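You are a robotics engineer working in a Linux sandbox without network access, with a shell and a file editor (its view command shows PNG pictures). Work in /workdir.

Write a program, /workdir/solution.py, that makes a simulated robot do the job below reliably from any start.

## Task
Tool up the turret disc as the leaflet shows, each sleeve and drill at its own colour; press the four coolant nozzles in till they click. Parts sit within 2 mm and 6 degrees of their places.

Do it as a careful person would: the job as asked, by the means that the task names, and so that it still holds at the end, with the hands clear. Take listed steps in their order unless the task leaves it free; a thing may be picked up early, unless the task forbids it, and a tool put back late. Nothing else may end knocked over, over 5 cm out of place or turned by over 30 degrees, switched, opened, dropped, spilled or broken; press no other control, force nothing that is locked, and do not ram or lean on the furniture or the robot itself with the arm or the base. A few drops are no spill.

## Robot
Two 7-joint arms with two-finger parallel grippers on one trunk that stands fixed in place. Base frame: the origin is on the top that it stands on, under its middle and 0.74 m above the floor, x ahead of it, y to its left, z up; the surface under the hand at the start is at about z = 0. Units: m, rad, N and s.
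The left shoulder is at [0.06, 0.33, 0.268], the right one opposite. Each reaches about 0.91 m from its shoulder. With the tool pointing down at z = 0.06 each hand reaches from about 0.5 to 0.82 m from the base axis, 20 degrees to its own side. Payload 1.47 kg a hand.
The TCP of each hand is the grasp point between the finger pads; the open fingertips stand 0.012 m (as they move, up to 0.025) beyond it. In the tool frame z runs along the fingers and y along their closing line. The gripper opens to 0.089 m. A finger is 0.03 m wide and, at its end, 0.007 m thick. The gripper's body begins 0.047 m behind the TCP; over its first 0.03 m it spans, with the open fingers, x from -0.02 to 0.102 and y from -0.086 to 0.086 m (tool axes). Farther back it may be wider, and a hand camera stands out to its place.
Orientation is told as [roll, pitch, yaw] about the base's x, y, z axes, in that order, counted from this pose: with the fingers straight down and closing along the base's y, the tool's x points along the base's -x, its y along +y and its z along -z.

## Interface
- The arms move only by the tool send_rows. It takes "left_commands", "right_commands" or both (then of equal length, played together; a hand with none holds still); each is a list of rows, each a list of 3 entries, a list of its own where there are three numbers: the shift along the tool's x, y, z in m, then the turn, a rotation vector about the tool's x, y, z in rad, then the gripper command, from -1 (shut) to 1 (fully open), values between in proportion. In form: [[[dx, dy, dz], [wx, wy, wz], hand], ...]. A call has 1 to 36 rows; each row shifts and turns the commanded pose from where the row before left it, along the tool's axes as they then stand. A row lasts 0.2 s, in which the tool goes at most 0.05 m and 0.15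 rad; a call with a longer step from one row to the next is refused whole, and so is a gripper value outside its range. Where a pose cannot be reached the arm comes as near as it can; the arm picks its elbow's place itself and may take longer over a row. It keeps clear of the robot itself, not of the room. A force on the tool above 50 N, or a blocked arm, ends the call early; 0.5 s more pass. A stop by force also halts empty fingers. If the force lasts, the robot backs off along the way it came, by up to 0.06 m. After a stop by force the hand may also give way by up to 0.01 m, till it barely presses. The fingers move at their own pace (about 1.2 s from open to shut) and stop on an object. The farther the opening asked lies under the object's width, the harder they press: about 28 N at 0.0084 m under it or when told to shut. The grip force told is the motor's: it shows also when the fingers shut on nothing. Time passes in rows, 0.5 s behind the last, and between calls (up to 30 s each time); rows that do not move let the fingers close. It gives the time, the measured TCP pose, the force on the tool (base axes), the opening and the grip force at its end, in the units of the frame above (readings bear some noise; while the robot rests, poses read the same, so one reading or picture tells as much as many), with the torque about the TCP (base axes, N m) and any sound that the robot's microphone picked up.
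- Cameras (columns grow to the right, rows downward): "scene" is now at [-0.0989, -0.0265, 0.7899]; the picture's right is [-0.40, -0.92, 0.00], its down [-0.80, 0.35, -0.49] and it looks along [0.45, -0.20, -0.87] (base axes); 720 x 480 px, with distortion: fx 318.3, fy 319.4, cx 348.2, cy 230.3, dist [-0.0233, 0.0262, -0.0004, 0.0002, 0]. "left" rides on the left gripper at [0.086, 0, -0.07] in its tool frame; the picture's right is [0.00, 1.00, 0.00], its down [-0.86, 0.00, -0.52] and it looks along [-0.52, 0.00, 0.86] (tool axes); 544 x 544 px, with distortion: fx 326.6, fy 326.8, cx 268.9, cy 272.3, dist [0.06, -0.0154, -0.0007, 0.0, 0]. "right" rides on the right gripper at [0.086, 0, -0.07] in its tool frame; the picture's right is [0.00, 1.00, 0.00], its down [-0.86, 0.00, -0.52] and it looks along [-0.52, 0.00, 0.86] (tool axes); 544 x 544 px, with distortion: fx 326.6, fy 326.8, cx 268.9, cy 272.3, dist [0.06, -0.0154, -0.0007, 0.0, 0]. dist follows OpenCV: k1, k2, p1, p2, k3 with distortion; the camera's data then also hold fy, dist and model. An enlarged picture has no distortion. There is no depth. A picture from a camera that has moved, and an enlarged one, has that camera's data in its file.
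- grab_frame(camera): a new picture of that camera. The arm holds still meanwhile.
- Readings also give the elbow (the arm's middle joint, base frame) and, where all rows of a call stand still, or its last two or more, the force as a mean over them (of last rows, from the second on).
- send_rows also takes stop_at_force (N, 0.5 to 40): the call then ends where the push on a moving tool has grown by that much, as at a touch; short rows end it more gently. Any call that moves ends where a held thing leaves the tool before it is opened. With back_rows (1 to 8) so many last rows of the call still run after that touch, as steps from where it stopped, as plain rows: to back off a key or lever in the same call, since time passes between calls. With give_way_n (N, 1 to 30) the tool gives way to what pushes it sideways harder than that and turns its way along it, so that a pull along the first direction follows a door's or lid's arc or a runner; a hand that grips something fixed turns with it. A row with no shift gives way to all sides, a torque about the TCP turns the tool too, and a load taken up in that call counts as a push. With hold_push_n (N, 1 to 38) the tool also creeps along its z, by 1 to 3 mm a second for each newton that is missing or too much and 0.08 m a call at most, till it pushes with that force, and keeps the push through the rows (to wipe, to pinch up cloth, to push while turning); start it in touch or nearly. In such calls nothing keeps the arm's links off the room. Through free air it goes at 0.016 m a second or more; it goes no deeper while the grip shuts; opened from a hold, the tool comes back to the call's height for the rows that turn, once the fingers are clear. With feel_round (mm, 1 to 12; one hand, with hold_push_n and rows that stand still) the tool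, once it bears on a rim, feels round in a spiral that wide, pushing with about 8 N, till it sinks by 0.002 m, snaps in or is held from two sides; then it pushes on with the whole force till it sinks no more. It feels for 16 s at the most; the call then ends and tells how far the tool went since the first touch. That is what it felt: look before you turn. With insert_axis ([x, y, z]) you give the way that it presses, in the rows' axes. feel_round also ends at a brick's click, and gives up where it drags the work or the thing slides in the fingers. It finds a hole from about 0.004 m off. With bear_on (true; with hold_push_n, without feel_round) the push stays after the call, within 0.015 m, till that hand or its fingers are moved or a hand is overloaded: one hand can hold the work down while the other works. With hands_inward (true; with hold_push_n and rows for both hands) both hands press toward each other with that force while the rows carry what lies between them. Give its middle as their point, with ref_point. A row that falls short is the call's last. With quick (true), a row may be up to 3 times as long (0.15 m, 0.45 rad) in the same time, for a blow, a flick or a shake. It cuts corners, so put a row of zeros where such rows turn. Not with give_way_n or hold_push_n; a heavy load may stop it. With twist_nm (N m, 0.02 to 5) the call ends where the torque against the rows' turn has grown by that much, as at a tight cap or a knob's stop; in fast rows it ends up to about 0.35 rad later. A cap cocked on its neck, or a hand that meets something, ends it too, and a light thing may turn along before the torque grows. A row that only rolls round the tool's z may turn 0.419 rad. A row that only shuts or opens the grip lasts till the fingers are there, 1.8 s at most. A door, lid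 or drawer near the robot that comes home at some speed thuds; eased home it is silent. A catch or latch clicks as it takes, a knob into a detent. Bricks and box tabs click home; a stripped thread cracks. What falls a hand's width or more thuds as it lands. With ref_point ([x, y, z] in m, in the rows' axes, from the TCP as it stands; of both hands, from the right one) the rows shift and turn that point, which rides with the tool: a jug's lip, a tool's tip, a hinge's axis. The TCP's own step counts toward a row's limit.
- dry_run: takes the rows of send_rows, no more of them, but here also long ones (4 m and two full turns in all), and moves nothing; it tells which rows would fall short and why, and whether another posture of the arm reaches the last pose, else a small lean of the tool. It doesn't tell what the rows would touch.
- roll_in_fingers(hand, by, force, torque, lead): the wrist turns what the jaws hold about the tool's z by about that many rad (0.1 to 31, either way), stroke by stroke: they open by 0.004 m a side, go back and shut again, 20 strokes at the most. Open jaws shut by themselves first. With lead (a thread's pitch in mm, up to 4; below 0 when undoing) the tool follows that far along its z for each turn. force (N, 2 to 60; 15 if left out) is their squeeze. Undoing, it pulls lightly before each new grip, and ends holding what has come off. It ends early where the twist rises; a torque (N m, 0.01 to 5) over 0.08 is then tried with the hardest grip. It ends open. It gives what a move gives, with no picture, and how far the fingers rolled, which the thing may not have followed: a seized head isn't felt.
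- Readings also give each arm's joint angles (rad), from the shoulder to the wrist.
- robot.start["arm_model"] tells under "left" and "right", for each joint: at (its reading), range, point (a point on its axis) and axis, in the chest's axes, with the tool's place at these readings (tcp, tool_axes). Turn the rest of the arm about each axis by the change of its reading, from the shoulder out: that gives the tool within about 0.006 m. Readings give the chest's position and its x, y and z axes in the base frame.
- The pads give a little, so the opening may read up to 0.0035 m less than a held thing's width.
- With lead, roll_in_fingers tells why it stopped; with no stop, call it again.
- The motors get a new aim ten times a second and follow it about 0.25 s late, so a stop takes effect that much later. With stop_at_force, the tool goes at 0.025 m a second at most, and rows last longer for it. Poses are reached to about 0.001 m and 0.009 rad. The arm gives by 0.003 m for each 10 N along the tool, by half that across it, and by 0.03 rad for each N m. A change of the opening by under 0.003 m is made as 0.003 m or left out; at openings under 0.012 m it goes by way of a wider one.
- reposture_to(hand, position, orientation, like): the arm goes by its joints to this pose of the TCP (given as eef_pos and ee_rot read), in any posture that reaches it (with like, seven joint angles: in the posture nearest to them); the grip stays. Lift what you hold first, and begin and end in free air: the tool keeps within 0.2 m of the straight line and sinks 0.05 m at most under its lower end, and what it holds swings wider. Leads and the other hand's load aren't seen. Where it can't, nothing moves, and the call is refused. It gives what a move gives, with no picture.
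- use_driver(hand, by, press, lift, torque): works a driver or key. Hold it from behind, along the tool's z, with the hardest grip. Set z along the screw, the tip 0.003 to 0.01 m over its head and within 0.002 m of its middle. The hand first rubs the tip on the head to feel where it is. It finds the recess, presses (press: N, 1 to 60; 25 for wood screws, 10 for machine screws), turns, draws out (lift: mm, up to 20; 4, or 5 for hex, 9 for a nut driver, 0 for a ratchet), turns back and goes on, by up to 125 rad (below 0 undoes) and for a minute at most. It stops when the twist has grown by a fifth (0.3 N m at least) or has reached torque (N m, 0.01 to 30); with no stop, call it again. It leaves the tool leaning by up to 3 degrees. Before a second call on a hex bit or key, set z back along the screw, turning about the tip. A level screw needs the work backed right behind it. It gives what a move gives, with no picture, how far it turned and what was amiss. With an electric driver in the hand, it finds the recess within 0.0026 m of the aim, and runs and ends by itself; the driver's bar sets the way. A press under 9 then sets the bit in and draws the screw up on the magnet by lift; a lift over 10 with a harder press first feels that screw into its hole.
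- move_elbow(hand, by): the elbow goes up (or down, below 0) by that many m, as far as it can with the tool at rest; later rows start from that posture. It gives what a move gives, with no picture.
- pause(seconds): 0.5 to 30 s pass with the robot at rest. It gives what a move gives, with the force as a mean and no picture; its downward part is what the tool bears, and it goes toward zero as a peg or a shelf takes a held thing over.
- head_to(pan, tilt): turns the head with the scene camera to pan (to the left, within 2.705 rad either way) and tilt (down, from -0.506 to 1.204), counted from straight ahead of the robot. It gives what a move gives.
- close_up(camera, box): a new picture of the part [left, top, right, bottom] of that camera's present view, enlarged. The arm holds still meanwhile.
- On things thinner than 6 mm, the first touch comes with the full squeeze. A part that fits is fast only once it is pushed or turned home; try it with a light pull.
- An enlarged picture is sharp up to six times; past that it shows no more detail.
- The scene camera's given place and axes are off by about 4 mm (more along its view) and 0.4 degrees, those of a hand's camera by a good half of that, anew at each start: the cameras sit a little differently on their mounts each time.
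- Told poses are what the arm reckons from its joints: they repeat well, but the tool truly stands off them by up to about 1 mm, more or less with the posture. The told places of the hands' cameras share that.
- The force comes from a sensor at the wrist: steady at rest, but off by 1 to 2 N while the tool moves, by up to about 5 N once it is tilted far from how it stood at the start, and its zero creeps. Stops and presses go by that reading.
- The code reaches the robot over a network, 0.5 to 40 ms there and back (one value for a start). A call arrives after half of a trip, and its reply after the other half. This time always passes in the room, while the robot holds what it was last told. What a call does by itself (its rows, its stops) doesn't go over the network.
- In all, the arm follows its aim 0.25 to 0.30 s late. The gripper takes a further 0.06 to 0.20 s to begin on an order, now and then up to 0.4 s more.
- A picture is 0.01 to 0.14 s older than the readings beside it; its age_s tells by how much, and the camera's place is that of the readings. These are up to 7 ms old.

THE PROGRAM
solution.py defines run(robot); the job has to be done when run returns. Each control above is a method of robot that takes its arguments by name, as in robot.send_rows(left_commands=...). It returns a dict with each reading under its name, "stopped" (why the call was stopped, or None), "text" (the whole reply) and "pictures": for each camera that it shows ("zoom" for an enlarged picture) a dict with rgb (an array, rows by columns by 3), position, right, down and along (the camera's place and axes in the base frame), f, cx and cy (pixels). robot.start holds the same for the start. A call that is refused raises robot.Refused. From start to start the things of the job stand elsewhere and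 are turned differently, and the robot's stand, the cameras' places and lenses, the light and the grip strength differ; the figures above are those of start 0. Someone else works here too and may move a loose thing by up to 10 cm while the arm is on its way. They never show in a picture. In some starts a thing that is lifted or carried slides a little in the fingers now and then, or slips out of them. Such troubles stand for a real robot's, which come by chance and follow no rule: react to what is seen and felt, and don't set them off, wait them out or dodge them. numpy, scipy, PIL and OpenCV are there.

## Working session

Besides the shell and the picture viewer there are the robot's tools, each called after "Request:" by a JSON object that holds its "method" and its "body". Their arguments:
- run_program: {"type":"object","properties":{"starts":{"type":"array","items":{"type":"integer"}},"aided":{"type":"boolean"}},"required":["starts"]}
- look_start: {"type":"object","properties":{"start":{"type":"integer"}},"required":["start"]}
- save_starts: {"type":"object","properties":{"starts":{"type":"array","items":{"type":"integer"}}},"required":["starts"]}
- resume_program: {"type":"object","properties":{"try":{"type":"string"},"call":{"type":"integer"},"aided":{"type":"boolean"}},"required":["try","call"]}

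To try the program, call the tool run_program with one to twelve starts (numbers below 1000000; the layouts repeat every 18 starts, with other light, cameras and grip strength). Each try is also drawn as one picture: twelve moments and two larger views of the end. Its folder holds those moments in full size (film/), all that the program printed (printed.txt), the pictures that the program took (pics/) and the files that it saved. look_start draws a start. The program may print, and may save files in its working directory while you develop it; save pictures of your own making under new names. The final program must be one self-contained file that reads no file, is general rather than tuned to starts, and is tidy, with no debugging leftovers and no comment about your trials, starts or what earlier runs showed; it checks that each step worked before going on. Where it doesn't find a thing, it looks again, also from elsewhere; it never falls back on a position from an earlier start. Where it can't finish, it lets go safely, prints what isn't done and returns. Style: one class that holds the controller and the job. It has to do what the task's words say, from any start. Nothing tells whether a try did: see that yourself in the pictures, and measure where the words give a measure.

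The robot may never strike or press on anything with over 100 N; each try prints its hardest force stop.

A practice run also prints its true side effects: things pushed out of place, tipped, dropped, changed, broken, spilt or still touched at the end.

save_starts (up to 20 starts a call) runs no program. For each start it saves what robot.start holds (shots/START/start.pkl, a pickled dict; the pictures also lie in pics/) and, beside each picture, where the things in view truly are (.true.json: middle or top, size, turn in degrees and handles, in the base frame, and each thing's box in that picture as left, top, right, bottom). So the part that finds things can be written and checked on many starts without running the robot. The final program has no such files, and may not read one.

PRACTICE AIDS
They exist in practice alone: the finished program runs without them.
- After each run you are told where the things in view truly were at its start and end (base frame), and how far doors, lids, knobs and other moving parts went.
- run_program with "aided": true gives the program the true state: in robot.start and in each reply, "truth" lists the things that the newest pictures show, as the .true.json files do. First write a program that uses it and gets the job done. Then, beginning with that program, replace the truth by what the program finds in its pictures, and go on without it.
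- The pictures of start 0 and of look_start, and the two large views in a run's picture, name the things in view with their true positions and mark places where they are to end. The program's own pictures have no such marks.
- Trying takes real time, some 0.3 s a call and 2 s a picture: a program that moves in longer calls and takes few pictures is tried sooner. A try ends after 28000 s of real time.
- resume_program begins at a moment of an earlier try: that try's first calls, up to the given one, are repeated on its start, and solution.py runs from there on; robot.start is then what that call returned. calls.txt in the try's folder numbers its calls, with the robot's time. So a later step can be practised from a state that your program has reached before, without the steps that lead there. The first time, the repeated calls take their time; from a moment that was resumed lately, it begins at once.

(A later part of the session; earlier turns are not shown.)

```bash
cd /workdir && sed -n 200,620p solution.py
```

```text
def part_shapes():
    """The parts, each with its origin where it rests on its axis and with x outward.

    stem and top: how far it reaches under and over the origin; sunk: how deep it goes into
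    its seat; tips: the height of the fingertips on it; hold: the length that they then cover;
    keyed: whether its turn matters.  The first of its grips is the one to mount it with.
    """
    body = np.array([(-0.02, -0.023), (0.018, -0.023), (0.026, -0.015), (0.026, 0.015), (0.018, 0.023),
                     (-0.02, 0.023)])
    shank, shank_end = (0.01, -0.034, 0.01, 0), ring_edges((0.01, -0.0327), (0.0086, -0.034), pitch=0.001)
    shapes = {
        "nozzle": make_shape(
            turned=[(0.004, -0.007, 0.004, 0), (0.0075, 0, 0.0075, 0.013), (0.0056, 0.014, 0.0022, 0.026)],
            edges=ring_edges((0.004, -0.0062), (0.0075, 0.0003), (0.0075, 0.0129), (0.0065, 0.014), (0.0022, 0.026),
                             (0.0012, 0.026), pitch=0.001),
            stem=0.007, top=0.026, sunk=0.007, tips=0.002, hold=0.011, keyed=False,
            grips=[make_grip(0.015, [(0, 0, 0.0075), (0, 0, 0.01)]), end_grip(0.007, 0.026)]),
        "stopper": make_shape(
            turned=[(0.01, -0.022, 0.01, 0), (0.017, 0, 0.017, 0.0125), (0.017, 0.0125, 0.0155, 0.014)],
            edges=ring_edges((0.01, -0.0205), (0.0086, -0.022), (0.017, 0.0004), (0.017, 0.0125), (0.0155, 0.014)),
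            stem=0.022, top=0.014, sunk=0.022, tips=0.002, hold=0.011, keyed=False,
            grips=[make_grip(0.034, [(0, 0, 0.0075)]), stem_grip(0.02, 0.022), end_grip(0.022, 0.014)]),
        "boring holder": make_shape(
            solids=[prism(body, 0, BORE_FLOOR)], turned=[shank, (0.0195, BORE_FLOOR, 0.0195, BORE_TOP)],
            edges=[loop_edge(body, 0.0002), loop_edge(body, BORE_FLOOR - 0.0001), hole_edge(0.01275, BORE_TOP)]
            + shank_end + ring_edges((0.0195, BORE_TOP - 0.0005), (0.019, BORE_TOP)),
            stem=0.034, top=BORE_TOP, sunk=0.034, tips=0.015, hold=0.021, keyed=True,
            grips=[make_grip(0.039, [(0, 0, 0.0255), (0, 0, 0.03)], beyond=(0, 0, 1, BORE_FLOOR + 0.0015)),
                   make_grip(0.046, [(0, 0, 0.006)], (0, PI), stage=1), stem_grip(0.02, 0.034),
                   end_grip(0.034, BORE_TOP)])}
    for name, end in BIT_ENDS.items():
        shapes[name] = make_shape(
            solids=[prism(body, 0, 0.024), prism(rectangle(0.026, end, -0.008, 0.008), 0.003, 0.02)], turned=[shank],
            edges=[loop_edge(body, 0.0003), loop_edge(body, 0.0238), *shank_end]
            + [line_edge((*corner, 0), (*corner, 0.024)) for corner in body]
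            + [ring_edge(radius, 0.0257, (x, 0)) for x in (-0.006, 0.012) for radius in (0.0045, 0.0022)],
            stem=0.034, top=0.0257, sunk=0.034, tips=0.004, hold=0.02, keyed=True,
            grips=[make_grip(0.046, [(0, 0, 0.014)], (0, PI), spare=0.007), end_grip(0.034, 0.0257),
                   stem_grip(0.02, 0.034), make_grip(0.016, [(0.036, 0, 0.0115)], (0, PI), (1, 0, 0, 0.0275), stage=1)])
    for colour, (radius, length) in DRILLS.items():
        shapes[colour + " sleeve"] = make_shape(
            turned=[(0.0125, -0.021, 0.0125, 0), (0.017, 0, 0.017, FLANGE)],
            edges=ring_edges((0.0125, -0.02), (0.017, 0.0004), (0.017, FLANGE - 0.0005), (0.0165, FLANGE),
                             (radius + 0.00025, -0.021)) + [hole_edge(radius + 0.00025, FLANGE)],
            stem=0.021, top=FLANGE, sunk=0.021, tips=0.0015, hold=0.008, keyed=False,
            grips=[make_grip(0.034, [(0, 0, 0.0055)]), stem_grip(0.025, 0.021), end_grip(0.021, FLANGE)])
        shapes[colour + " drill"] = make_shape(
            solids=[prism(polygon(radius, 12), 0.05, length)], turned=[(radius, 0, radius, 0.05)],
            edges=ring_edges(*[(radius, z) for z in (0.0008, *DRILL_BAND)], pitch=0.0005),
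            stem=0.0, top=length, sunk=BORE_TOP + FLANGE - BORE_FLOOR, tips=length - 0.034, hold=0.032, keyed=False,
            grips=[make_grip(2 * radius, [(0, 0, z) for z in np.linspace(length - 0.018, 0.012, 4)])])
    return shapes


def fixture_shapes():
    def slab(half_x, half_y, top):
        outline = rectangle(-half_x, half_x, -half_y, half_y)
        return make_shape([prism(outline, 0, top)], [loop_edge(outline, top, 0.002)], top=top, half=(half_x, half_y))

    rim, hub = polygon(0.12 / np.cos(PI / 8), 8), polygon(0.0714 / np.cos(PI / 8), 8)
    edges = [loop_edge(rim, DISC_TOP, 0.003), loop_edge(hub, DISC_TOP, 0.002), loop_edge(hub, HUB_TOP - 0.0012, 0.002),
             loop_edge(0.983 * hub, HUB_TOP, 0.002)]
    edges += [hole_edge(0.0102, DISC_TOP, station_pose(n)[:2, 3]) for n in range(1, 9)]
    for number in COLOUR_STATIONS.values():
        centre = station_pose(number, NOZZLE_CIRCLE)[:2, 3]
        edges += [ring_edge(0.013, HUB_TOP, centre), hole_edge(0.0042, HUB_TOP, centre)]
    stand = [(x, y, z) for x in (-0.21, 0.21) for y, z in ((-0.097, 0), (0.097, 0), (0.053, 0.265), (0.058, 0.265))]
    shapes = {name: slab(0.04, 0.13, CARRIER_TOP) for name in CARRIERS}
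    plates = [prism(rim, 0, DISC_TOP), prism(hub, DISC_TOP, HUB_TOP - 0.0013)]
    shapes.update(disc=make_shape(plates, edges, top=HUB_TOP, half=(0.1, 0.1)), leaflet=make_shape([np.array(stand)]),
                  rack=slab(0.05, 0.115, RACK_TOP), block=slab(0.035, 0.115, BLOCK_TOP))
    return shapes


def fingertip(opening):
    """How far the fingertips stand beyond the TCP; they swing on links."""
    return np.sqrt(0.055 ** 2 - (opening / 2 - 0.009) ** 2) - 0.030


def gripper_boxes(opening):
    """The gripper as boxes (x0, x1, y0, y1, z0, z1) in the tool frame."""
    tip, pad = fingertip(opening), opening / 2
    finger = [(-0.015, 0.015, pad, pad + 0.007, tip - 0.012, tip),
              (-0.0155, 0.0155, pad, pad + 0.013, tip - 0.040, tip - 0.012),
              (-0.015, 0.015, pad - 0.003, pad + 0.022, tip - 0.055, tip - 0.040),
              (-0.010, 0.010, pad - 0.005, pad + 0.043, tip - 0.090, tip - 0.055)]
    return finger + [(x0, x1, -y1, -y0, z0, z1) for x0, x1, y0, y1, z0, z1 in finger] + [
        (-0.028, 0.028, -0.051, 0.051, -0.08, -0.045), (-0.056, 0.04, -0.051, 0.051, -0.19, -0.08),
        (-0.055, 0.055, -0.055, 0.055, -0.29, -0.19), (0.072, 0.12, -0.02, 0.02, -0.11, -0.058)]


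def box_planes(box):
    return np.c_[np.repeat(np.eye(3), 2, 0) * np.tile([-1, 1], 3)[:, None], np.array(box) * np.tile([1, -1], 3)]


def box_points(box, pitch):
    spans = [np.linspace(a, b, int(np.ceil((b - a) / pitch)) + 1) for a, b in np.reshape(box, (3, 2))]
    return np.array(list(itertools.product(*spans)))


def colour_features(rgb):
    """Brightness and two colour differences in logarithms, so that a cast is only an offset."""
    logs = np.log(np.asarray(rgb, np.float32) + 12)
    return (logs @ np.array([[0.2, 1, 0.5], [0.2, -1, 0.5], [0.2, 0, -1]])).astype(np.float32)


def hue_gap(tint, colour):
    return abs(wrapped(np.arctan2(*tint) - np.arctan2(*colour_features(PAINT[colour])[1:])))


def sample(image, uv):
    uv = np.asarray(uv, np.float32)
    flat = uv.reshape(-1, uv.shape[-2], 2)
    values = cv2.remap(image, flat[..., 0], flat[..., 1], cv2.INTER_LINEAR, borderMode=cv2.BORDER_REPLICATE)
    return values.reshape(*uv.shape[:-1], -1)


def contrast(image, scale):
    """The products of the gradients (xx, xy, yy) at a scale in pixels."""
    smooth = cv2.GaussianBlur(image, (0, 0), 0.7 * scale)
    dx, dy = (cv2.Sobel(smooth, -1, *order) * scale / 8 for order in ((1, 0), (0, 1)))
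    return np.dstack([(dx * dx).sum(2), (dx * dy).sum(2), (dy * dy).sum(2)])


def edginess(products, normal):
    """How clearly such products show an edge with that normal, from 0 to 1."""
    xx, xy, yy = np.moveaxis(products, -1, 0)
    across = xx * normal[..., 0] ** 2 + 2 * xy * normal[..., 0] * normal[..., 1] + yy * normal[..., 1] ** 2
    across, along = np.sqrt(np.abs(across)), np.sqrt(np.abs(xx + yy - across))
    return np.maximum(across - 1.5 * along, 0) / (across + 5)


def project(view, points):
    local = moved(inverse(view.eye), points)
    return local[..., :2] / np.maximum(local[..., 2:], 1e-3) * view.f + view.centre


class TurretJob:
    """The controller of both arms and the job they do."""

    def __init__(self, robot):
        self.robot = robot
        self.readings = dict(robot.start)
        self.shapes = {**part_shapes(), **fixture_shapes()}
        self.fixtures, self.parts, self.free_spots = {}, [], []
        self.table = Record(name="table", pose=np.eye(4))
        self.todo = self.steps()
        self.held = self.in_hand = None
        self.hand = "right"
        self.opening = {hand: OPEN for hand in HANDS}
        self.aim = {hand: self.tool(hand) for hand in HANDS}
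        self.calibrated = set()
        self.clicked = False
        self.mount, self.shoulder = {}, {}
        chest = frame(robot.start["chest position"], np.transpose(robot.start["chest axes"]))
        for hand in HANDS:
            picture = robot.start["pictures"][hand]
            axes = Rotation.from_matrix(np.transpose([picture[k] for k in ("right", "down", "along")])).as_matrix()
            self.mount[hand] = inverse(self.tool(hand)) @ frame(picture["position"], axes)
            self.shoulder[hand] = moved(chest, robot.start["arm_model"][hand]["point"][0])
        self.lens = {hand: robot.start["pictures"][hand] for hand in HANDS}
        column = make_shape(turned=[(0.07, 0, 0.055, 0.35)])
        self.columns = [Record(shape=column, pose=upright(*place[:2]))
                        for place in (chest[:3, 3], *self.shoulder.values())]

    def known_things(self):
        return [thing for thing in (*self.fixtures.values(), *self.parts) if thing.pose is not None]

    # ------------------------------------------------------------ moving

    def tool(self, hand=None):
        hand = hand or self.hand
        axes = Rotation.from_euler("xyz", self.readings[hand + "_ee_rot"]).as_matrix() @ DOWN
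        return frame(self.readings[hand + "_eef_pos"], axes)

    def force(self):
        return np.array(self.readings[self.hand + "_force"])

    def width(self):
        return self.readings[self.hand + "_gripper_width"]

    def rows_through(self, poses):
        grip = float(2 * self.opening[self.hand] / OPEN - 1)
        poses = [self.aim[self.hand], *poses]
        steps = [step_of(inverse(a) @ b).tolist() for a, b in zip(poses, poses[1:])]
        return {self.hand + "_commands": [[step[:3], step[3:], grip] for step in steps]}

    def send(self, poses, loaded=False, **options):
        """Plays rows through the poses and keeps track of the commanded pose; gives why they ended early."""
        for first in range(0, len(poses), 36):
            chunk = poses[first:first + 36]
            self.readings = self.robot.send_rows(**self.rows_through(chunk), **options)
            stopped = self.readings["stopped"] or ("out of reach" if "out of reach" in self.readings["text"] else None)
            miss = step_of(inverse(chunk[-1]) @ self.tool())
            miss[:3] *= 1 if stopped or np.linalg.norm(miss[:3]) > 0.0015 else 0.5
            miss[3:] *= 1 if np.linalg.norm(miss[3:]) > 0.03 else 0.1
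            self.aim[self.hand] = chunk[-1] if loaded and not stopped else chunk[-1] @ nudge(miss)
            self.clicked |= "snap" in str(self.readings.get("heard")) or "click" in str(self.readings.get("heard"))
            if stopped:
                return stopped
        return None

    def stay(self, rows=1, **options):
        return self.send([self.aim[self.hand]] * rows, **options)

    @staticmethod
    def straight(start, goal, pitch=0.03):
        turn = step_of(inverse(start) @ goal)[3:]
        shift = goal[:3, 3] - start[:3, 3]
        count = int(max(np.linalg.norm(shift) / pitch, np.linalg.norm(turn) / 0.1)) + 1
        return [frame(start[:3, 3] + shift * share, start[:3, :3] @ Rotation.from_rotvec(turn * share).as_matrix())
                for share in np.arange(1, count + 1) / count]

    def follow(self, poses):
        stopped = self.send(poses + poses[-1:])
        self.check_hold(stopped)
        if stopped:
            raise Trouble(f"a move ended early ({stopped})")

    def shift_to(self, goal, pitch=0.03):
        self.follow(self.straight(self.aim[self.hand], goal, pitch))

    def set_opening(self, opening):
        self.opening[self.hand] = float(np.clip(opening, 0, OPEN))
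        self.stay()

    def polar(self, pose, hand=None):
        """Bearing and distance from the shoulder, height, twist from that bearing, tilt and roll."""
        x, y = pose[:2, 3] - self.shoulder[hand or self.hand][:2]
        bearing = np.arctan2(y, x)
        return np.array([bearing, np.hypot(x, y), pose[2, 3], (yaw_of(pose) - bearing) % (2 * PI),
                         np.arctan2(pose[2, 0], -pose[2, 2]), np.arcsin(np.clip(pose[2, 1], -1, 1))])

    def polar_now(self):
        place = self.polar(self.aim[self.hand])
        wrist = self.readings[self.hand + "_joint angles"][6]
        twist = PI - wrist if self.hand == "right" else PI + wrist
        place[3] = twist + wrapped(place[3] - twist)
        return place

    def from_polar(self, place):
        bearing, distance, z, twist, tilt, roll = place
        x, y = self.shoulder[self.hand][:2] + distance * np.array([np.cos(bearing), np.sin(bearing)])
        return frame((x, y, z), tool_axes(bearing + twist, tilt, roll))

    def sweep(self, places):
        poses = []
        for a, b in zip(places, places[1:]):
            change = np.asarray(b) - a
            length = np.linalg.norm(change[:3] * (max(a[1], b[1]), 1, 1))
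            turn = np.hypot(abs(change[0] + change[3]) + 0.5 * abs(change[4]), np.hypot(*change[4:]))
            count = int(max(length / 0.04, turn / 0.14)) + 1
            poses += [self.from_polar(a + change * (i + 1) / count) for i in range(count)]
        return poses

    def in_reach(self, poses, keep=()):
        """Asks the robot whether it could pass these poses, thinned out but for those to keep."""
        spread = np.linspace(0, len(poses) - 1, min(len(poses), 35 - len(keep))).round().astype(int)
        rows = self.rows_through(poses[i] for i in sorted({*spread, *keep, len(poses) - 1}))
        try:
            text = self.robot.dry_run(**rows)["text"]
        except self.robot.Refused:
            return False
        return "fall short" not in text

    def posture(self, poses, hand=None):
        """About how far the wrist is from the shoulder, and how far the tool is bent down from the forearm."""
        poses = np.asarray(poses)
        along = poses[..., :3, 2]
        arm = poses[..., :3, 3] - 0.247 * along - self.shoulder[hand or self.hand]
        ahead, out = (arm * along).sum(-1), np.hypot(arm[..., 0], arm[..., 1])
        stretch = np.hypot(ahead, np.linalg.norm(arm - ahead[..., None] * along, axis=-1) - 0.076)
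        pitch = np.arctan2(-along[..., 2], (arm * along)[..., :2].sum(-1) / out)
        forearm = (np.arccos(np.clip((stretch ** 2 + 0.0347) / (0.7024 * stretch), -1, 1)) + 0.2225
                   - np.arctan2(arm[..., 2] - 0.076 * np.cos(pitch), out - 0.076 * np.sin(pitch)))
        return stretch, pitch - forearm

    @staticmethod
    def slack(part, in_hand):
        """How far a part may yet slide down in the fingers."""
        tips = moved(inverse(in_hand), (0, 0, fingertip(part.grip.width)))[2]
        return max(part.shape.tips + part.shape.hold - tips, 0.002)

    def outline(self, opening, part=None, in_hand=None):
        """Points all over the gripper and the part in it, also where that may slide to, in the tool frame."""
        points = [box_points(box, 0.008 if box[5] > -0.035 else 0.02) for box in gripper_boxes(opening)]
        if part:
            body = part.shape.points
            points += [moved(in_hand, body), moved(in_hand, body - (0, 0, self.slack(part, in_hand)))]
        return np.vstack(points)

    def clearance(self, poses, points, without=(), things=None):
        """The least gap between those points, carried through the poses, and these things or all that stands about."""
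        cloud = np.vstack([moved(pose, points) for pose in poses])
        least = min(cloud[:, 2].min(), 0.03)
        for thing in things or self.known_things() + self.columns:
            if thing is self.held or any(thing is other for other in without):
                continue
            corners = moved(thing.pose, thing.shape.corners)
            near = cloud[((cloud > corners.min(0) - least) & (cloud < corners.max(0) + least)).all(1)]
            if len(near):
                local = moved(inverse(thing.pose), near)
                least = min([least] + [(local @ p[:, :3].T + p[:, 3]).max(1).min() for p in thing.shape.planes])
            if least < -0.005:
                break
        return least

    def routes(self, start, goal, points, without=()):
        """Clear ways between two polar places, lowest first."""
        ends = min(self.clearance([self.from_polar(place)], points, without) for place in (start, goal))
        need = min(0.018, 0.8 * ends)
        low = max(start[2], goal[2])
        for rise, pull in itertools.product((0, 0.03, 0.06, 0.1, 0.15, 0.22), (False, True)):
            over = [np.r_[place[:2], low + rise, place[3:]] for place in (start, goal)]
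            if pull:
                for place in over:
                    place[1], place[4:] = np.clip(place[1], 0.27, 0.55), 0
            poses = self.sweep([start, *over, goal])
            stretch, bend = self.posture(poses)
            if (stretch.max() < 0.648 and bend.min() >= min(0.2, bend[0], bend[-1])
                    and self.clearance(poses, points, without) >= need):
                yield poses

    def try_travel(self, goal):
        points = self.outline(self.width(), self.held, self.in_hand)
        for poses in itertools.islice(self.routes(self.polar_now(), self.polar(goal), points), 4):
            if self.in_reach(poses):
                self.follow(poses + [goal])
                return True
        return False

    def travel(self, goal):
        if not self.try_travel(goal):
            raise Trouble("there is no clear way")

    def rise(self):
        """Lifts the hand over everything on the table; an outstretched arm draws in from the outset."""
        start = self.polar_now()
        if start[2] < 0.33:
            inward = 0.02 * (self.posture(self.aim[self.hand])[0] > 0.638)
            top = np.r_[start[0], np.clip(start[1], 0.27, 0.55), 0.35, start[3:]]
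            self.follow(self.sweep([start, start + (0, -inward, 0.02, 0, 0, 0), top]))

    def unwind(self):
        """Brings the arm back to its plain posture, elbow over the shoulder, if it has wound far from that."""
        joints = self.readings[self.hand + "_joint angles"]
        if max(abs(joints[2]), abs(joints[4])) < 1.5 and joints[5] > 0.1:
            return
        with contextlib.suppress(Trouble):
            self.rise()
        bearing, _, height, twist = self.polar(self.tool())[:4]
        side = 1 if self.hand == "right" else -1
        for twist in (np.clip(twist, 1, 2 * PI - 1), PI, PI / 2, 3 * PI / 2) if height > 0.3 else ():
            with contextlib.suppress(self.robot.Refused):
                self.readings = self.robot.reposture_to(
                    hand=self.hand, position=self.from_polar((bearing, 0.4, 0.42, 0, 0, 0))[:3, 3].tolist(),
                    orientation=[0.0, 0.0, float(wrapped(bearing + twist))],
                    like=[float(side * bearing), -0.2, 0.0, 1.7, 0.0, 1.6, float(side * (PI - twist))])
                self.aim[self.hand] = self.tool()
                self.check_hold(self.readings["stopped"])
                return

    def park(self):
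        """Takes the hand aside, with the elbow up."""
        self.unwind()
        self.rise()
        start = self.polar_now()
        aside = np.array([1.3 if self.hand == "left" else -1.3, 0.33, 0.38, np.clip(start[3], 1, 2 * PI - 1), 0, 0])
        self.follow(self.sweep([start, aside]))
        self.readings = self.robot.move_elbow(hand=self.hand, by=0.3)
        self.aim[self.hand] = self.tool()

    def hands(self):
        """The hands that may make the next move, first the one that is nearer to the disc."""
        if self.held:
            return [self.hand]
        return sorted(HANDS, key=lambda hand: self.polar(self.fixtures["disc"].pose, hand)[1])

    def switch(self, hand):
        """Makes this the working hand, with the other one out of its way."""
        if hand != self.hand:
            self.park()
            self.hand = hand

    def use(self, hand):
        self.switch(hand)
        if hand not in self.calibrated:
            self.calibrate()

    # ------------------------------------------------------------ seeing

    def look(self, points=None):
        """A picture of the whole view, or enlarged round these points."""
        lens, tool = self.lens[self.hand], self.tool()
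        size = lens["rgb"].shape[0]
        view = Record(eye=tool @ self.mount[self.hand], f=lens["f"], centre=np.array([lens["cx"], lens["cy"]]),
                      tool=tool, opening=self.width())
        box = [0, 0, size, size]
        if points is not None:
            uv = np.clip(project(view, points), 0, size)
            side = int(np.clip(np.ptp(uv, axis=0).max(), size / 5, size))
            left, top = np.clip((uv.min(0) + uv.max(0) - side) / 2, 0, size - side).astype(int)
            box = [int(left), int(top), int(left) + side, int(top) + side]
        picture = self.robot.close_up(camera=self.hand, box=box)["pictures"]["zoom"]
        view.f, view.centre = picture["f"], np.array([picture["cx"], picture["cy"]])
        view.rgb = picture["rgb"].astype(np.float32)
        view.image = cv2.GaussianBlur(view.rgb, (0, 0), 0.7) * (120 / max(np.percentile(view.rgb, 75), 20))
        return view

    @staticmethod
    def around(pose, half, z0=0.0, z1=0.0):
        return moved(pose, prism(polygon(half, 8), z0, z1))

    def unhidden(self, view, points, things=None):
        """Which points lie in the picture with nothing before them, of these things or of all that is known."""
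        uv = project(view, points)
        seen = ((uv > 6) & (uv < len(view.rgb) - 7)).all(1)
        blinds = [(view.tool, [box_planes(box) for box in gripper_boxes(view.opening)[:-1]], 0.0015)]
        blinds += [(thing.pose, thing.shape.planes, -0.0002) for thing in things or self.known_things()]
        for pose, solids, margin in blinds:
```

```bash
cd /workdir && sed -n 620,1130p solution.py
```

```text
        for pose, solids, margin in blinds:
            eye, local = moved(inverse(pose), view.eye[:3, 3]), moved(inverse(pose), points)
            nearly = 1 - 0.002 / np.linalg.norm(local - eye, axis=1)
            for planes in solids:
                outside = planes[:, :3] @ eye + planes[:, 3] - margin
                rate = (local - eye) @ planes[:, :3].T
                cross = -outside / np.where(np.abs(rate) < 1e-9, 1e-9, rate)
                enter = np.where(rate < 0, cross, 0).max(1)
                leave = np.minimum(np.where(rate >= 0, cross, 1).min(1), nearly)
                seen &= enter >= leave
        return seen

    def edges_in(self, view, things, blinds=None):
        """The edges and the sides of turned sections that this view shows of the things."""
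        found = []
        for thing in things:
            eye = moved(inverse(thing.pose), view.eye[:3, 3])
            edges = [thing.shape.edges]
            for r0, z0, r1, z1 in thing.shape.turned:
                share = (r0 + (r1 - r0) * (eye[2] - z0) / (z1 - z0)) / max(np.hypot(*eye[:2]), 1e-6)
                for sign in (-1, 1) if abs(share) < 0.9 else ():
                    angle = np.arctan2(eye[1], eye[0]) + sign * np.arccos(share)
                    out = np.array([np.cos(angle), np.sin(angle)])
                    edges.append(line_edge((*out * r0, z0), (*out * r1, z1)))
            found.append(moved_edges(thing.pose, np.vstack(edges)))
        edges = np.vstack(found)
        return edges[self.unhidden(view, edges[:, :3], blinds)]

    @staticmethod
    def linearise(view, edges, pivot):
        """Where the edges lie in the picture, their normals, and how they move with a nudge about the pivot."""
        uv = project(view, edges[:, :3])
        along = project(view, edges[:, :3] + 1e-4 * edges[:, 3:]) - uv
        normal = along[:, ::-1] * (1, -1) / np.linalg.norm(along, axis=1, keepdims=True)
        local = moved(inverse(pivot), edges[:, :3])
        slopes = [(project(view, moved(pivot @ nudge(step), local)) - uv) / 1e-5 for step in 1e-5 * np.eye(6)]
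        return uv, normal, np.stack(slopes, -1)

    def scan(self, sights, pivot, span):
        """The nudge within the span that lays the edges on most contrast in their views, from coarse to fine."""
        best, span = np.zeros(6), np.array(span, float)
        while True:
            pose = pivot @ nudge(best)
            lines = [self.linearise(view, moved_edges(pose @ inverse(pivot), edges[::len(edges) // 350 + 1]), pose)
                     for view, edges in sights]
            pixels = span * np.max([np.sqrt((slopes ** 2).sum(1).mean(0)) for _, _, slopes in lines], 0)
            scale = 1.0
            while np.prod(2 * np.round(pixels / scale) + 1) > 5000:
                scale *= 1.2
            counts = np.round(pixels / scale).astype(int)
            pitch = span / np.maximum(counts, 1)
            steps = np.array(list(itertools.product(*[range(-n, n + 1) for n in counts]))) * pitch
            score = sum(edginess(sample(contrast(view.image, scale), uv + np.einsum("nij,kj->kni", slopes, steps)),
                                 normal).mean(1) for (view, _), (uv, normal, slopes) in zip(sights, lines))
            best = step_of(nudge(best) @ nudge(steps[score.argmax()]))
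            if scale == 1.0:
                return best
            span = np.where(counts > 0, np.minimum(1.6 * pitch, 0.7 * span), span)

    @staticmethod
    def offsets(view, uv, normal, window):
        """For each edge point, how far along its normal the picture has an edge, and whether it has one."""
        steps = np.arange(-window - 1, window + 1.01, 0.5)
        line = uv[:, None] + normal[:, None] * steps[:, None]
        aside = normal[:, None, ::-1] * (1, -1)
        profile = sum(sample(view.image, line + shift * aside) for shift in (-1.5, 0, 1.5)) / 3
        change = np.linalg.norm(profile[:, 2:] - profile[:, :-2], axis=2)
        before, here, after = change[:, :-2], change[:, 1:-1], change[:, 2:]
        peaks = np.where((here >= before) & (here > after), here, 0)
        index = np.arange(len(uv)), peaks.argmax(1)
        between = 0.5 * (before - after)[index] / np.minimum((before - 2 * here + after)[index], -1e-6)
        return steps[2:-2][index[1]] + 0.5 * np.clip(between, -1, 1), peaks[index] > 3.5

    def fit(self, views, things, pivot, span, doubt):
        """Moves the things as one onto their edges in the views; gives the share of edges that agree.

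        span is how far to search, doubt how far each of the six freedoms is likely to be off,
        both about the pivot.
        """
        total = np.zeros(6)
        for window in (None, 3.0, 2.0, 1.5, 1.5):
            sights = [(view, edges) for view in views if len(edges := self.edges_in(view, things)) >= 25]
            if not sights:
                return 0.0
            if window is None:
                step = self.scan(sights, pivot, span)
            else:
                rows = []
                for view, edges in sights:
                    uv, normal, slopes = self.linearise(view, edges, pivot)
                    rows.append((*self.offsets(view, uv, normal, window), np.einsum("ni,nij->nj", normal, slopes)))
                offset, found, rates = map(np.concatenate, zip(*rows))
                step, stiff = np.zeros(6), 1 / np.square(doubt)
                for _ in range(5):
                    weighted = rates.T * found / (1 + ((offset - rates @ step) / (0.3 * window)) ** 2)
                    step = np.linalg.solve(weighted @ rates + np.diag(stiff), weighted @ offset - stiff * total)
            change = pivot @ nudge(step) @ inverse(pivot)
            for thing in things:
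                thing.pose = change @ thing.pose
            total, pivot = total + step, pivot @ nudge(step)
        agree = float((found & (np.abs(offset - rates @ step) < 1.0)).mean())
        return agree

    def group(self, fixture):
        return [fixture] + [part for part in self.parts if part.on is fixture]

    def fit_or_keep(self, view, things, pivot, span, doubt, enough):
        """Gives the agreement of a fit if that is enough; else it leaves the things as they were and gives 0."""
        before = [thing.pose for thing in things]
        agree = self.fit([view], things, pivot, span, doubt)
        if agree >= enough:
            return agree
        for thing, pose in zip(things, before):
            thing.pose = pose
        return 0.0

    def relocate(self, fixture, pose):
        change = pose @ inverse(fixture.pose)
        for thing in self.group(fixture):
            thing.pose = change @ thing.pose

    def measure(self, view, fixture, local, span=0.004, enough=FAINT):
        """Measures a fixture with all that is on it, best at a place given in its own frame."""
        turn = 0.002 if fixture.name == "disc" and span < 0.01 else min(0.12, 8 * span)
        yaw = yaw_of(fixture.pose @ local)
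        agree = self.fit_or_keep(view, self.group(fixture), fixture.pose @ local, (span, span, 0, 0, 0, turn),
                                 (2 * span, 2 * span, 0.001, 0.002, 0.002, turn), enough)
        at = fixture.pose @ local
        self.relocate(fixture, upright(*at[:3, 3], yaw if turn < 0.01 else yaw_of(at)) @ inverse(local))
        return agree

    # ------------------------------------------------------------ finding the things

    def pattern(self, name, pitch):
        """How a fixture looks from above, and the height at which to compare it."""
        half, z = {"disc": ((0.1, 0.1), HUB_TOP), "rack": ((0.07, 0.135), 0.032),
                   "block": ((0.065, 0.145), BLOCK_TOP)}.get(name, ((0.06, 0.15), 0.052))
        x, y = np.meshgrid(*[np.arange(-round(h / pitch), round(h / pitch) + 1) * pitch for h in half])
        image = np.full((*x.shape, 3), PAINT["steel" if name == "disc" else "table"], np.float32)

        def spot(centre, radius, paint):
            image[np.hypot(x - centre[0], y - centre[1]) < radius] = PAINT[paint]

        if name == "disc":
            spot((0, 0), 0.073, "hub")
            for number in range(1, 9):
                spot(station_pose(number)[:2, 3], 0.01, "hole")
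            for colour, number in COLOUR_STATIONS.items():
                spot(station_pose(number, NOZZLE_CIRCLE)[:2, 3], 0.013, colour)
        elif name in CARRIERS:
            image[(abs(x) < 0.04) & (abs(y) < 0.13)] = PAINT["carrier"]
            for slot, kind in zip(CARRIER_SLOTS, CARRIERS[name]):
                spot((0, slot), 0.017 if kind == "stopper" else 0.024, kind)
        else:
            image[(abs(x) < (0.05 if name == "rack" else 0.035)) & (abs(y) < 0.115)] = PAINT["wood"]
            for slot, colour in zip(RACK_SLOTS, SLEEVES):
                if name == "rack":
                    spot((SLEEVE_ROW, slot), 0.017, colour)
                else:
                    spot((0, slot), 0.007, "print")
        for part in self.parts:
            if part.home.name == name and part.on is not part.home and part.pose is not None:
                spot(part.slot[:2, 3], 0.025, "carrier" if name in CARRIERS else "wood")
                spot(part.slot[:2, 3], part.shape.turned[0][0], "hole")
        return cv2.GaussianBlur(colour_features(image), (0, 0), 1.0), z

    def spot_fixture(self, view, name, near=None):
        """The best match of a fixture's colours in a wide view, anywhere or near a pose: its likeness and pose."""
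        pitch = 0.006
        pattern, z = self.pattern(name, pitch)
        features = cv2.GaussianBlur(colour_features(view.rgb), (0, 0), 2.0)
        features -= np.median(features, axis=(0, 1))
        if near is None:
            middle = view.eye[:3, 3] + view.eye[:3, 2] * (z - view.eye[2, 3]) / view.eye[2, 2]
            halves, yaws = (0.54, 0.54), np.arange(0, 2 * PI, PI / 30)
        else:
            middle = np.r_[near[:2, 3], z]
            halves, yaws = (0.2, 0.28), yaw_of(near) + np.arange(-10, 11) * PI / 30
        grid = np.stack(np.meshgrid(*[np.arange(-half, half, pitch) for half in halves], [0.0]), -1)[:, :, 0]
        best = (-1.0, None)
        for yaw in yaws:
            plane = upright(*middle, yaw)
            uv = project(view, moved(plane, grid)).astype(np.float32)
            above = cv2.remap(features, uv[..., 0], uv[..., 1], cv2.INTER_LINEAR)
            above += np.random.default_rng(0).normal(0, 0.04, above.shape).astype(np.float32)
            _, likeness, _, (column, line) = cv2.minMaxLoc(cv2.matchTemplate(above, pattern, cv2.TM_CCOEFF_NORMED))
            if likeness > best[0]:
                x, y, _ = moved(plane, grid[line + pattern.shape[0] // 2, column + pattern.shape[1] // 2])
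                best = (likeness, upright(x, y, 0, yaw))
        return best

    def find_leaflet(self, views):
        """Finds the leaflet's stand by the eight drawings; it faces the robot from behind the disc."""
        across, up = (g.ravel() for g in np.meshgrid(np.linspace(-0.2, 0.2, 33), np.linspace(0.03, 0.85, 19)))
        inked = np.hypot((across % 0.102 - 0.051) / 0.046, np.minimum(abs(up - 0.2), abs(up - 0.64)) / 0.135) < 1
        ink = inked * np.where((across > 0) & (up < 0.4) | (across < -0.1) & (up > 0.4), 1.0, 0.55)
        face = np.c_[across, -0.094 + 0.15 * up, 0.262 * up]
        shades = [cv2.GaussianBlur(colour_features(view.rgb)[..., 0], (0, 0), 3.0) for view in views]

        def likeness(poses):
            cloud = np.array([moved(pose, face) for pose in poses])
            scores = []
            for view, shade in zip(views, shades):
                uv = project(view, cloud)
                seen = ((uv > 0) & (uv < len(shade))).all(2) & (uv[..., 1] < 0.6 * len(shade))
                count = np.maximum(seen.sum(1, keepdims=True), 1)
                a, b = ((dark - (dark * seen).sum(1, keepdims=True) / count) * seen
                        for dark in (-sample(shade, uv)[..., 0], ink))
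                scores.append((a * b).sum(1) / np.sqrt((a * a).sum(1) * (b * b).sum(1) + 1e-6) * seen.mean(1) ** 0.5)
            return np.max(scores, 0)

        best = self.fixtures["disc"].pose @ upright(-0.26, 0, 0, PI / 2)
        for shift, turn, count in ((0.18, 0.5, 9), (0.02, 0.06, 4)):
            shifts = np.linspace(-shift, shift, 2 * count + 1)
            poses = [best @ upright(x, y, 0, yaw)
                     for x, y, yaw in itertools.product(shifts, shifts[2:-2], np.linspace(-turn, turn, 9))]
            scores = likeness(poses)
            best = poses[scores.argmax()]
        if scores.max() > 0.3:
            self.stock("leaflet", best)

    def stock(self, name, pose):
        """Enters a fixture with the parts that it holds."""
        fixture = self.fixtures[name] = Record(name=name, shape=self.shapes[name], pose=pose, inspected=False, draws=0)
        slots = []
        if name in CARRIERS:
            slots = [(kind, upright(0, y, CARRIER_TOP)) for kind, y in zip(CARRIERS[name], CARRIER_SLOTS)]
        elif name == "rack":
            slots = [("nozzle", upright(NOZZLE_ROW, y, RACK_TOP)) for y in RACK_SLOTS]
            slots += [(colour + " sleeve", upright(SLEEVE_ROW, y, RACK_TOP)) for colour, y in zip(SLEEVES, RACK_SLOTS)]
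        elif name == "block":
            slots = [("green drill", upright(0, y, DRILL_FOOT)) for y in RACK_SLOTS]
        self.parts += [make_part(kind, self.shapes[kind], fixture, slot) for kind, slot in slots]

    def find_free_spots(self, views):
        """Places where the views show bare table all round, the nearest to the disc first."""
        patch = np.vstack([level(polygon(radius, int(radius * 1500) + 1), 0) for radius in np.arange(0, 0.085, 0.004)])
        disc, spots = self.fixtures["disc"].pose, []
        grid = [moved(disc, (x, y, 0)) for x, y in itertools.product(np.arange(-0.6, 0.61, 0.04), repeat=2)]
        for view in views:
            features = cv2.GaussianBlur(colour_features(view.rgb), (0, 0), 1.5)
            marks = np.abs(features - cv2.GaussianBlur(features, (0, 0), 4.0)).max(2, keepdims=True)
            table = np.median(features, axis=(0, 1))
            for spot in grid:
                uv = project(view, spot + patch)[None]
                if (uv.min() > 0 and uv.max() < len(marks) and sample(marks, uv).max() < 0.035
                        and np.abs(sample(features, uv) - table).mean((0, 1)).max() < 0.15):
                    spots.append(spot)
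        for spot in sorted(spots, key=lambda spot: np.linalg.norm(spot - disc[:3, 3])):
            first, second = (self.polar(frame(spot), hand)[1] for hand in self.hands())
            handy = first > 0.3 and second > 0.36 and min(first, second) < 0.56 and np.hypot(*spot[:2]) > 0.25
            if handy and all(np.linalg.norm(spot - other) > 0.1 for other in self.free_spots):
                self.free_spots.append(spot)

    def survey_views(self):
        """Wide views from above: first where the hands work, then farther round."""
        stops = [("left", -0.6, 0.42), ("right", -0.9, 0.42), ("right", -0.1, 0.42), ("right", 0.7, 0.42),
                 ("right", 0.5, 0.25), ("right", -0.4, 0.25), ("right", 0.2, 0.52), ("left", -1.0, 0.3),
                 ("left", 0.1, 0.42), ("left", 0.9, 0.42)]
        for hand, bearing, distance in stops:
            self.switch(hand)
            self.rise()
            self.follow(self.sweep([self.polar_now(), np.array([bearing, distance, 0.46, PI / 2, 0.2, 0])]))
            yield self.look()

    def survey(self):
        names = ["disc", *RACKS]
        best, views = {name: (0.0, None) for name in names}, []
        for view in self.survey_views():
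            views.append(view)
            for name in names:
                found = self.spot_fixture(view, name)
                best[name] = max(best[name], found, key=lambda match: match[0])
            if len(views) >= 4 and min(likeness for likeness, _ in best.values()) > 0.7:
                break
        missing = [name for name in names if best[name][0] < 0.55]
        if missing:
            raise Lost("these were not found: " + ", ".join(missing))
        for name in names:
            self.stock(name, best[name][1])
        self.find_leaflet(views)
        self.find_free_spots(views)
        self.switch(self.hands()[0])

    def view_from(self, point, distance, yaw):
        """Brings the camera about to face a point, with that yaw of the tool; gives whether that could be had."""
        axes = tool_axes(yaw, 0)
        place = self.polar(frame(point - axes @ moved(self.mount[self.hand], (0, -0.1 * distance, distance)), axes))
        place[1] += np.clip(np.clip(place[1], 0.21, 0.64) - place[1], -0.06, 0.1)
        goal = self.from_polar(place)
        return (0.25 < place[3] < 2 * PI - 0.25 and place[1] > 0.18 and self.posture(goal)[0] < 0.635
                and self.clearance([goal], self.outline(self.width(), self.held, self.in_hand)) > 0.02
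                and self.try_travel(goal))

    def sightings(self, fixture):
        """Measurements of a fixture from side after side, best across its length: agreement, pose and view.

        A rack that was measured before, or that is not seen at once, may have been moved, so
        it is also looked for by its colours.
        """
        top, known = upright(z=fixture.shape.top), fixture.pose
        half_x, half_y = np.add(fixture.shape.half, 0.025)
        corners = level(rectangle(-half_x, half_x, -half_y, half_y), fixture.shape.top)
        across, bearing = yaw_of(known), self.polar(known)[0]
        doubtful = fixture.inspected
        for yaw in sorted((across + turn for turn in np.arange(8) * PI / 4),
                          key=lambda yaw: 3 * abs(np.sin(yaw - across)) - np.cos(yaw - bearing)):
            if not self.view_from(moved(known, top[:3, 3]), 0.32, yaw):
                continue
            guesses, found = [known], []
            if doubtful:
                guesses.append(self.spot_fixture(self.look(), fixture.name, known)[1])
            for guess in guesses:
                self.relocate(fixture, guess)
                view = self.look(moved(guess, corners))
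                found.append((self.measure(view, fixture, top, 0.02), fixture.pose, view))
            self.relocate(fixture, known)
            yield max(found, key=lambda match: match[0])
            doubtful = True

    def inspect(self, fixture):
        """Takes the first clear sighting of a fixture, or else the best one; gives whether there was any."""
        known, faint = fixture.pose, []

        def adopted(pose, view):
            self.relocate(fixture, pose)
            if self.tell_colours(view, fixture):
                fixture.inspected = True
                return True
            self.relocate(fixture, known)
            return False

        for agree, pose, view in self.sightings(fixture):
            if agree > CLEAR and adopted(pose, view):
                return True
            faint += [(agree, pose, view)] * (agree > 0)
        return any(adopted(pose, view) for _, pose, view in sorted(faint, key=lambda match: -match[0]))

    def examine(self, fixture):
        for hand in self.hands():
            self.use(hand)
            if self.inspect(fixture):
                return
        raise Trouble(f"the {fixture.name} could not be measured")

    @staticmethod
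    def tint(view, part, beyond=0.0):
        """The colour of a sleeve's flange, or of a drill at its band or beyond that, against the picture's grey."""
        features = colour_features(view.rgb)
        grey = np.median(features[features[..., 0] > np.percentile(features[..., 0], 70)], axis=0)
        spots = level(polygon(0.013, 12), FLANGE)
        if part.name.endswith("drill"):
            toward = moved(inverse(part.pose), view.eye[:3, 3])[:2]
            spots = [(*toward * 0.0065 / np.linalg.norm(toward), np.mean(DRILL_BAND) + beyond + z)
                     for z in (-0.001, 0, 0.001)]
        return (np.median(sample(features, project(view, moved(part.pose, spots))), axis=0) - grey)[1:]

    def tell_colours(self, view, fixture):
        """Names the sleeves or drills in a rack by their colours; gives whether these were plain."""
        kind = {"rack": "sleeve", "block": "drill"}.get(fixture.name)
        if not kind or fixture.inspected:
            return True
        parts = [part for part in self.group(fixture) if part.name.endswith(kind)]
        tints = [self.tint(view, part) for part in parts]
        misfit = [[hue_gap(tint, colour) for colour in DRILLS] for tint in tints]
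        order = linear_sum_assignment(misfit)[1]
        if np.array(misfit)[range(len(parts)), order].max() > 0.6:
            return False
        for part, index in zip(parts, order):
            part.name = f"{list(DRILLS)[index]} {kind}"
            part.shape = self.shapes[part.name]
        return True

    def calibrate(self):
        """Finds how the camera sits on the hand, from views of the disc with the wrist turned."""
        disc = self.fixtures["disc"]
        top = upright(z=HUB_TOP)
        if not self.inspect(disc):
            raise Trouble("the disc could not be measured")
        marks = level(np.vstack([polygon(0.09, 8), polygon(0.045, 4)]), HUB_TOP)
        centre = self.polar(disc.pose)
        records = []
        for height, twist, tilt in ((0.30, 0.6, 0.3), (0.19, 0.6, 0), (0.19, 2.3, 0), (0.19, 4.0, 0), (0.19, 5.7, 0),
                                    (0.30, 5.7, 0), (0.30, 4.0, 0.3), (0.30, 2.3, 0)):
            goal = self.from_polar((centre[0], min(centre[1], 0.6), height, twist, tilt, 0))
            if self.clearance([goal], self.outline(self.width())) < 0.02 or not self.try_travel(goal):
                continue
            view = self.look(self.around(disc.pose @ top, 0.11))
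            things = self.group(disc)
            before = [thing.pose for thing in things]
            if self.fit([view], things, disc.pose @ top, (0.008, 0.008, 0, 0, 0, 0.03), [0.01] * 3 + [0.03] * 3) > 0.4:
                shown = marks[self.unhidden(view, moved(disc.pose, marks))]
                records.append((view, shown, project(view, moved(disc.pose, shown))))
            for thing, pose in zip(things, before):
                thing.pose = pose
        if len(records) < 3:
            raise Trouble("the camera could not be calibrated")
        mount = self.mount[self.hand]
        doubt = np.array([0.002] * 3 + [0.005] * 3 + [0.02, 0.02, 0.0006, 0.002, 0.002, 0.1])

        def misfit(x):
            errors = [x / doubt]
            for view, shown, uv in records:
                view.eye = view.tool @ mount @ nudge(x[:6])
                errors.append((project(view, moved(pose @ nudge(x[6:]), shown)) - uv).ravel() / view.f / 0.002)
            return np.concatenate(errors)

        pose = upright(*disc.pose[:2, 3], 0, yaw_of(disc.pose))
        result = least_squares(misfit, np.zeros(12), x_scale=doubt)
        self.mount[self.hand] = mount @ nudge(result.x[:6])
        self.relocate(disc, pose @ nudge(result.x[6:] * (1, 1, 1, 0, 0, 1)))
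        self.calibrated.add(self.hand)

    # ------------------------------------------------------------ finding a part that fell

    def templates(self, shape, pitch):
        """A part's edges from all sides: its turn before the camera, and rows of direction, row and column."""
        view = Record(eye=frame((0, 0, 2), DOWN), f=0.3 / pitch, centre=np.full(2, 200.0), rgb=np.zeros((400, 400)),
                      tool=upright(z=3), opening=0)
        blind = Record(shape=shape, pose=None)
        step = min(2.2 * pitch / np.linalg.norm(shape.edges[:, :3] - shape.middle, axis=1).max(), 0.25)
        for polar in np.arange(0.1, PI, 0.22):
            for azimuth in np.linspace(0, 2 * PI, int(26 * np.sin(polar)) + 1 if shape.keyed else 1, endpoint=False):
                turn = Rotation.from_euler("zy", [azimuth, polar])
                blind.pose = view.eye @ frame((0, 0, 0.3), turn.as_matrix()) @ frame(-shape.middle)
                uv, normal, _ = self.linearise(view, self.edges_in(view, [blind], [blind]), blind.pose)
                angles = np.arctan2(normal[:, 1], normal[:, 0])
                _, keep = np.unique(np.round(np.c_[uv / 2.5, angles % PI / 0.8]), axis=0, return_index=True)
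                for roll in np.arange(0, 2 * PI, step):
                    points = (uv[keep] - view.centre) @ (1, 1j) * np.exp(1j * roll)
                    pixels = np.round(np.c_[(angles[keep] + roll) * 8 / PI, points.imag, points.real]).astype(int)
                    yield polar, Rotation.from_euler("z", roll) * turn, pixels

    def unexplained(self, view, normals, reach):
        """For each normal, a mask of the pixels that are not within reach of such an edge of a known thing."""
        uv, across, _ = self.linearise(view, self.edges_in(view, self.known_things()), np.eye(4))
        masks = []
        for normal in normals:
            mask = np.ones(view.rgb.shape[:2], np.uint8)
            columns, lines = uv[np.abs(across @ normal) > 0.9].round().astype(int).T
            mask[lines, columns] = 0
            masks.append((cv2.distanceTransform(mask, cv2.DIST_L2, 3) > reach).astype(np.float32))
        return masks

    def guesses(self, view, part, point):
        """Poses near a point at which the part's edges match the view, the best few for each way it may lean."""
        pitch = 0.001 if part.shape.grips[0].width < 0.02 else 0.002
        size, margin = int(0.12 / pitch), 36
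        reach = (np.arange(size + 2 * margin) - margin - size // 2) * pitch
        grid = np.stack(np.meshgrid(reach, reach, [0.0]), -1)[:, :, 0]
        eye = view.eye[:3, 3]
        normals = [np.array([np.cos(angle), np.sin(angle)]) for angle in np.arange(8) * PI / 8]
        unknown = self.unexplained(view, normals, 4.5 * view.f * pitch)
        axes = Rotation.align_vectors([point - eye], [view.eye[:3, 2]])[0].as_matrix() @ view.eye[:3, :3]
        planes = [frame(eye + axes[:, 2] * (point[2] + rise - eye[2]) / axes[2, 2], axes) for rise in (-0.03, 0, 0.035)]
        smooth = cv2.GaussianBlur(view.image, (0, 0), 1.2 * view.f * pitch)
        maps = np.zeros((8, len(planes), *grid.shape[:2]), np.uint16)
        for depth, plane in enumerate(planes):
            uv = project(view, moved(plane, grid))
            products = contrast(sample(smooth, uv), 1.0)
            for way, normal in enumerate(normals):
                edges = cv2.dilate(edginess(products * sample(unknown[way], uv), normal), np.ones((3, 3)))
                maps[way, depth] = 200 * cv2.GaussianBlur(edges, (0, 0), 0.8)
        matches = {}
        for polar, turn, pixels in self.templates(part.shape, pitch):
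            score = sum(maps[way % 8, :, y:y + size, x:x + size] for way, y, x in pixels + (0, margin, margin))
            depth, y, x = np.unravel_index(score.argmax(), score.shape)
            centre = moved(planes[depth], grid[y + margin, x + margin])
            excess = (score.max() / 200 - 0.3 * len(pixels)) / len(pixels) ** 0.5
            matches.setdefault(polar, []).append((excess, centre, turn))
        poses = []
        for group in matches.values():
            kept = []
            for score, centre, turn in sorted(group, key=lambda match: -match[0]):
                if score < 0.5 or len(kept) == 3:
                    break
                if all(np.linalg.norm(centre - c) > 0.04 or (turn * t.inv()).magnitude() > 0.5 for c, t in kept):
                    kept.append((centre, turn))
                    aside = Rotation.align_vectors([centre - eye], [axes[:, 2]])[0].as_matrix()
                    poses.append(frame(centre, aside @ axes @ turn.as_matrix()) @ frame(-part.shape.middle))
        return poses

    def rests(self, part):
        """Whether a loose part, at its pose, touches something and is inside nothing that it cannot have pushed."""
        shape, rim = part.shape, part.shape.sunk - part.shape.stem
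        cores = np.array([solid.mean(0) for solid in shape.solids])
        without = [part, self.fixtures.get("leaflet")]
        return (self.clearance([part.pose], cores[cores[:, 2] > rim], without) > -0.001
                and self.clearance([part.pose], shape.corners[shape.corners[:, 2] >= rim], without) > -0.004
                and self.clearance([part.pose], shape.corners, [part]) < 0.004)

    def settle(self, views, part, pose):
        """Fits a loose part from a guess made in the first view; gives the evidence, the agreement and the pose."""
        part.pose, shape = pose, part.shape
        along = Rotation.align_vectors([moved(pose, shape.middle) - views[0].eye[:3, 3]], [(0, 0, 1)])[0].as_matrix()
        for seen, span in ((views[:1], (0.002, 0.002, 0.02, 0.15, 0.15, 0.1)),
                           (views, (0.001, 0.001, 0.03, 0.1, 0.1, 0))):
            pivot = frame(moved(part.pose, shape.middle), along)
            agree = self.fit(seen, [part], pivot, span, (0.003, 0.003, 0.03, 0.2, 0.2, 0.2))
            if agree < 0.3:
                break
        shown = sum(len(self.edges_in(view, [part])) for view in views) / len(views) / len(shape.edges)
        pose, rests = part.pose, self.rests(part)
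        if rests and agree > 0.4:
            agree = np.mean([self.agreement(view, part, pose) for view in views])
        part.pose = None
        return (agree - 0.35) * shown * rests, agree, pose

    def agreement(self, view, part, pose):
        """How well a view shows a lost part at about that pose; a drill has to show its band."""
        part.pose = pose
```

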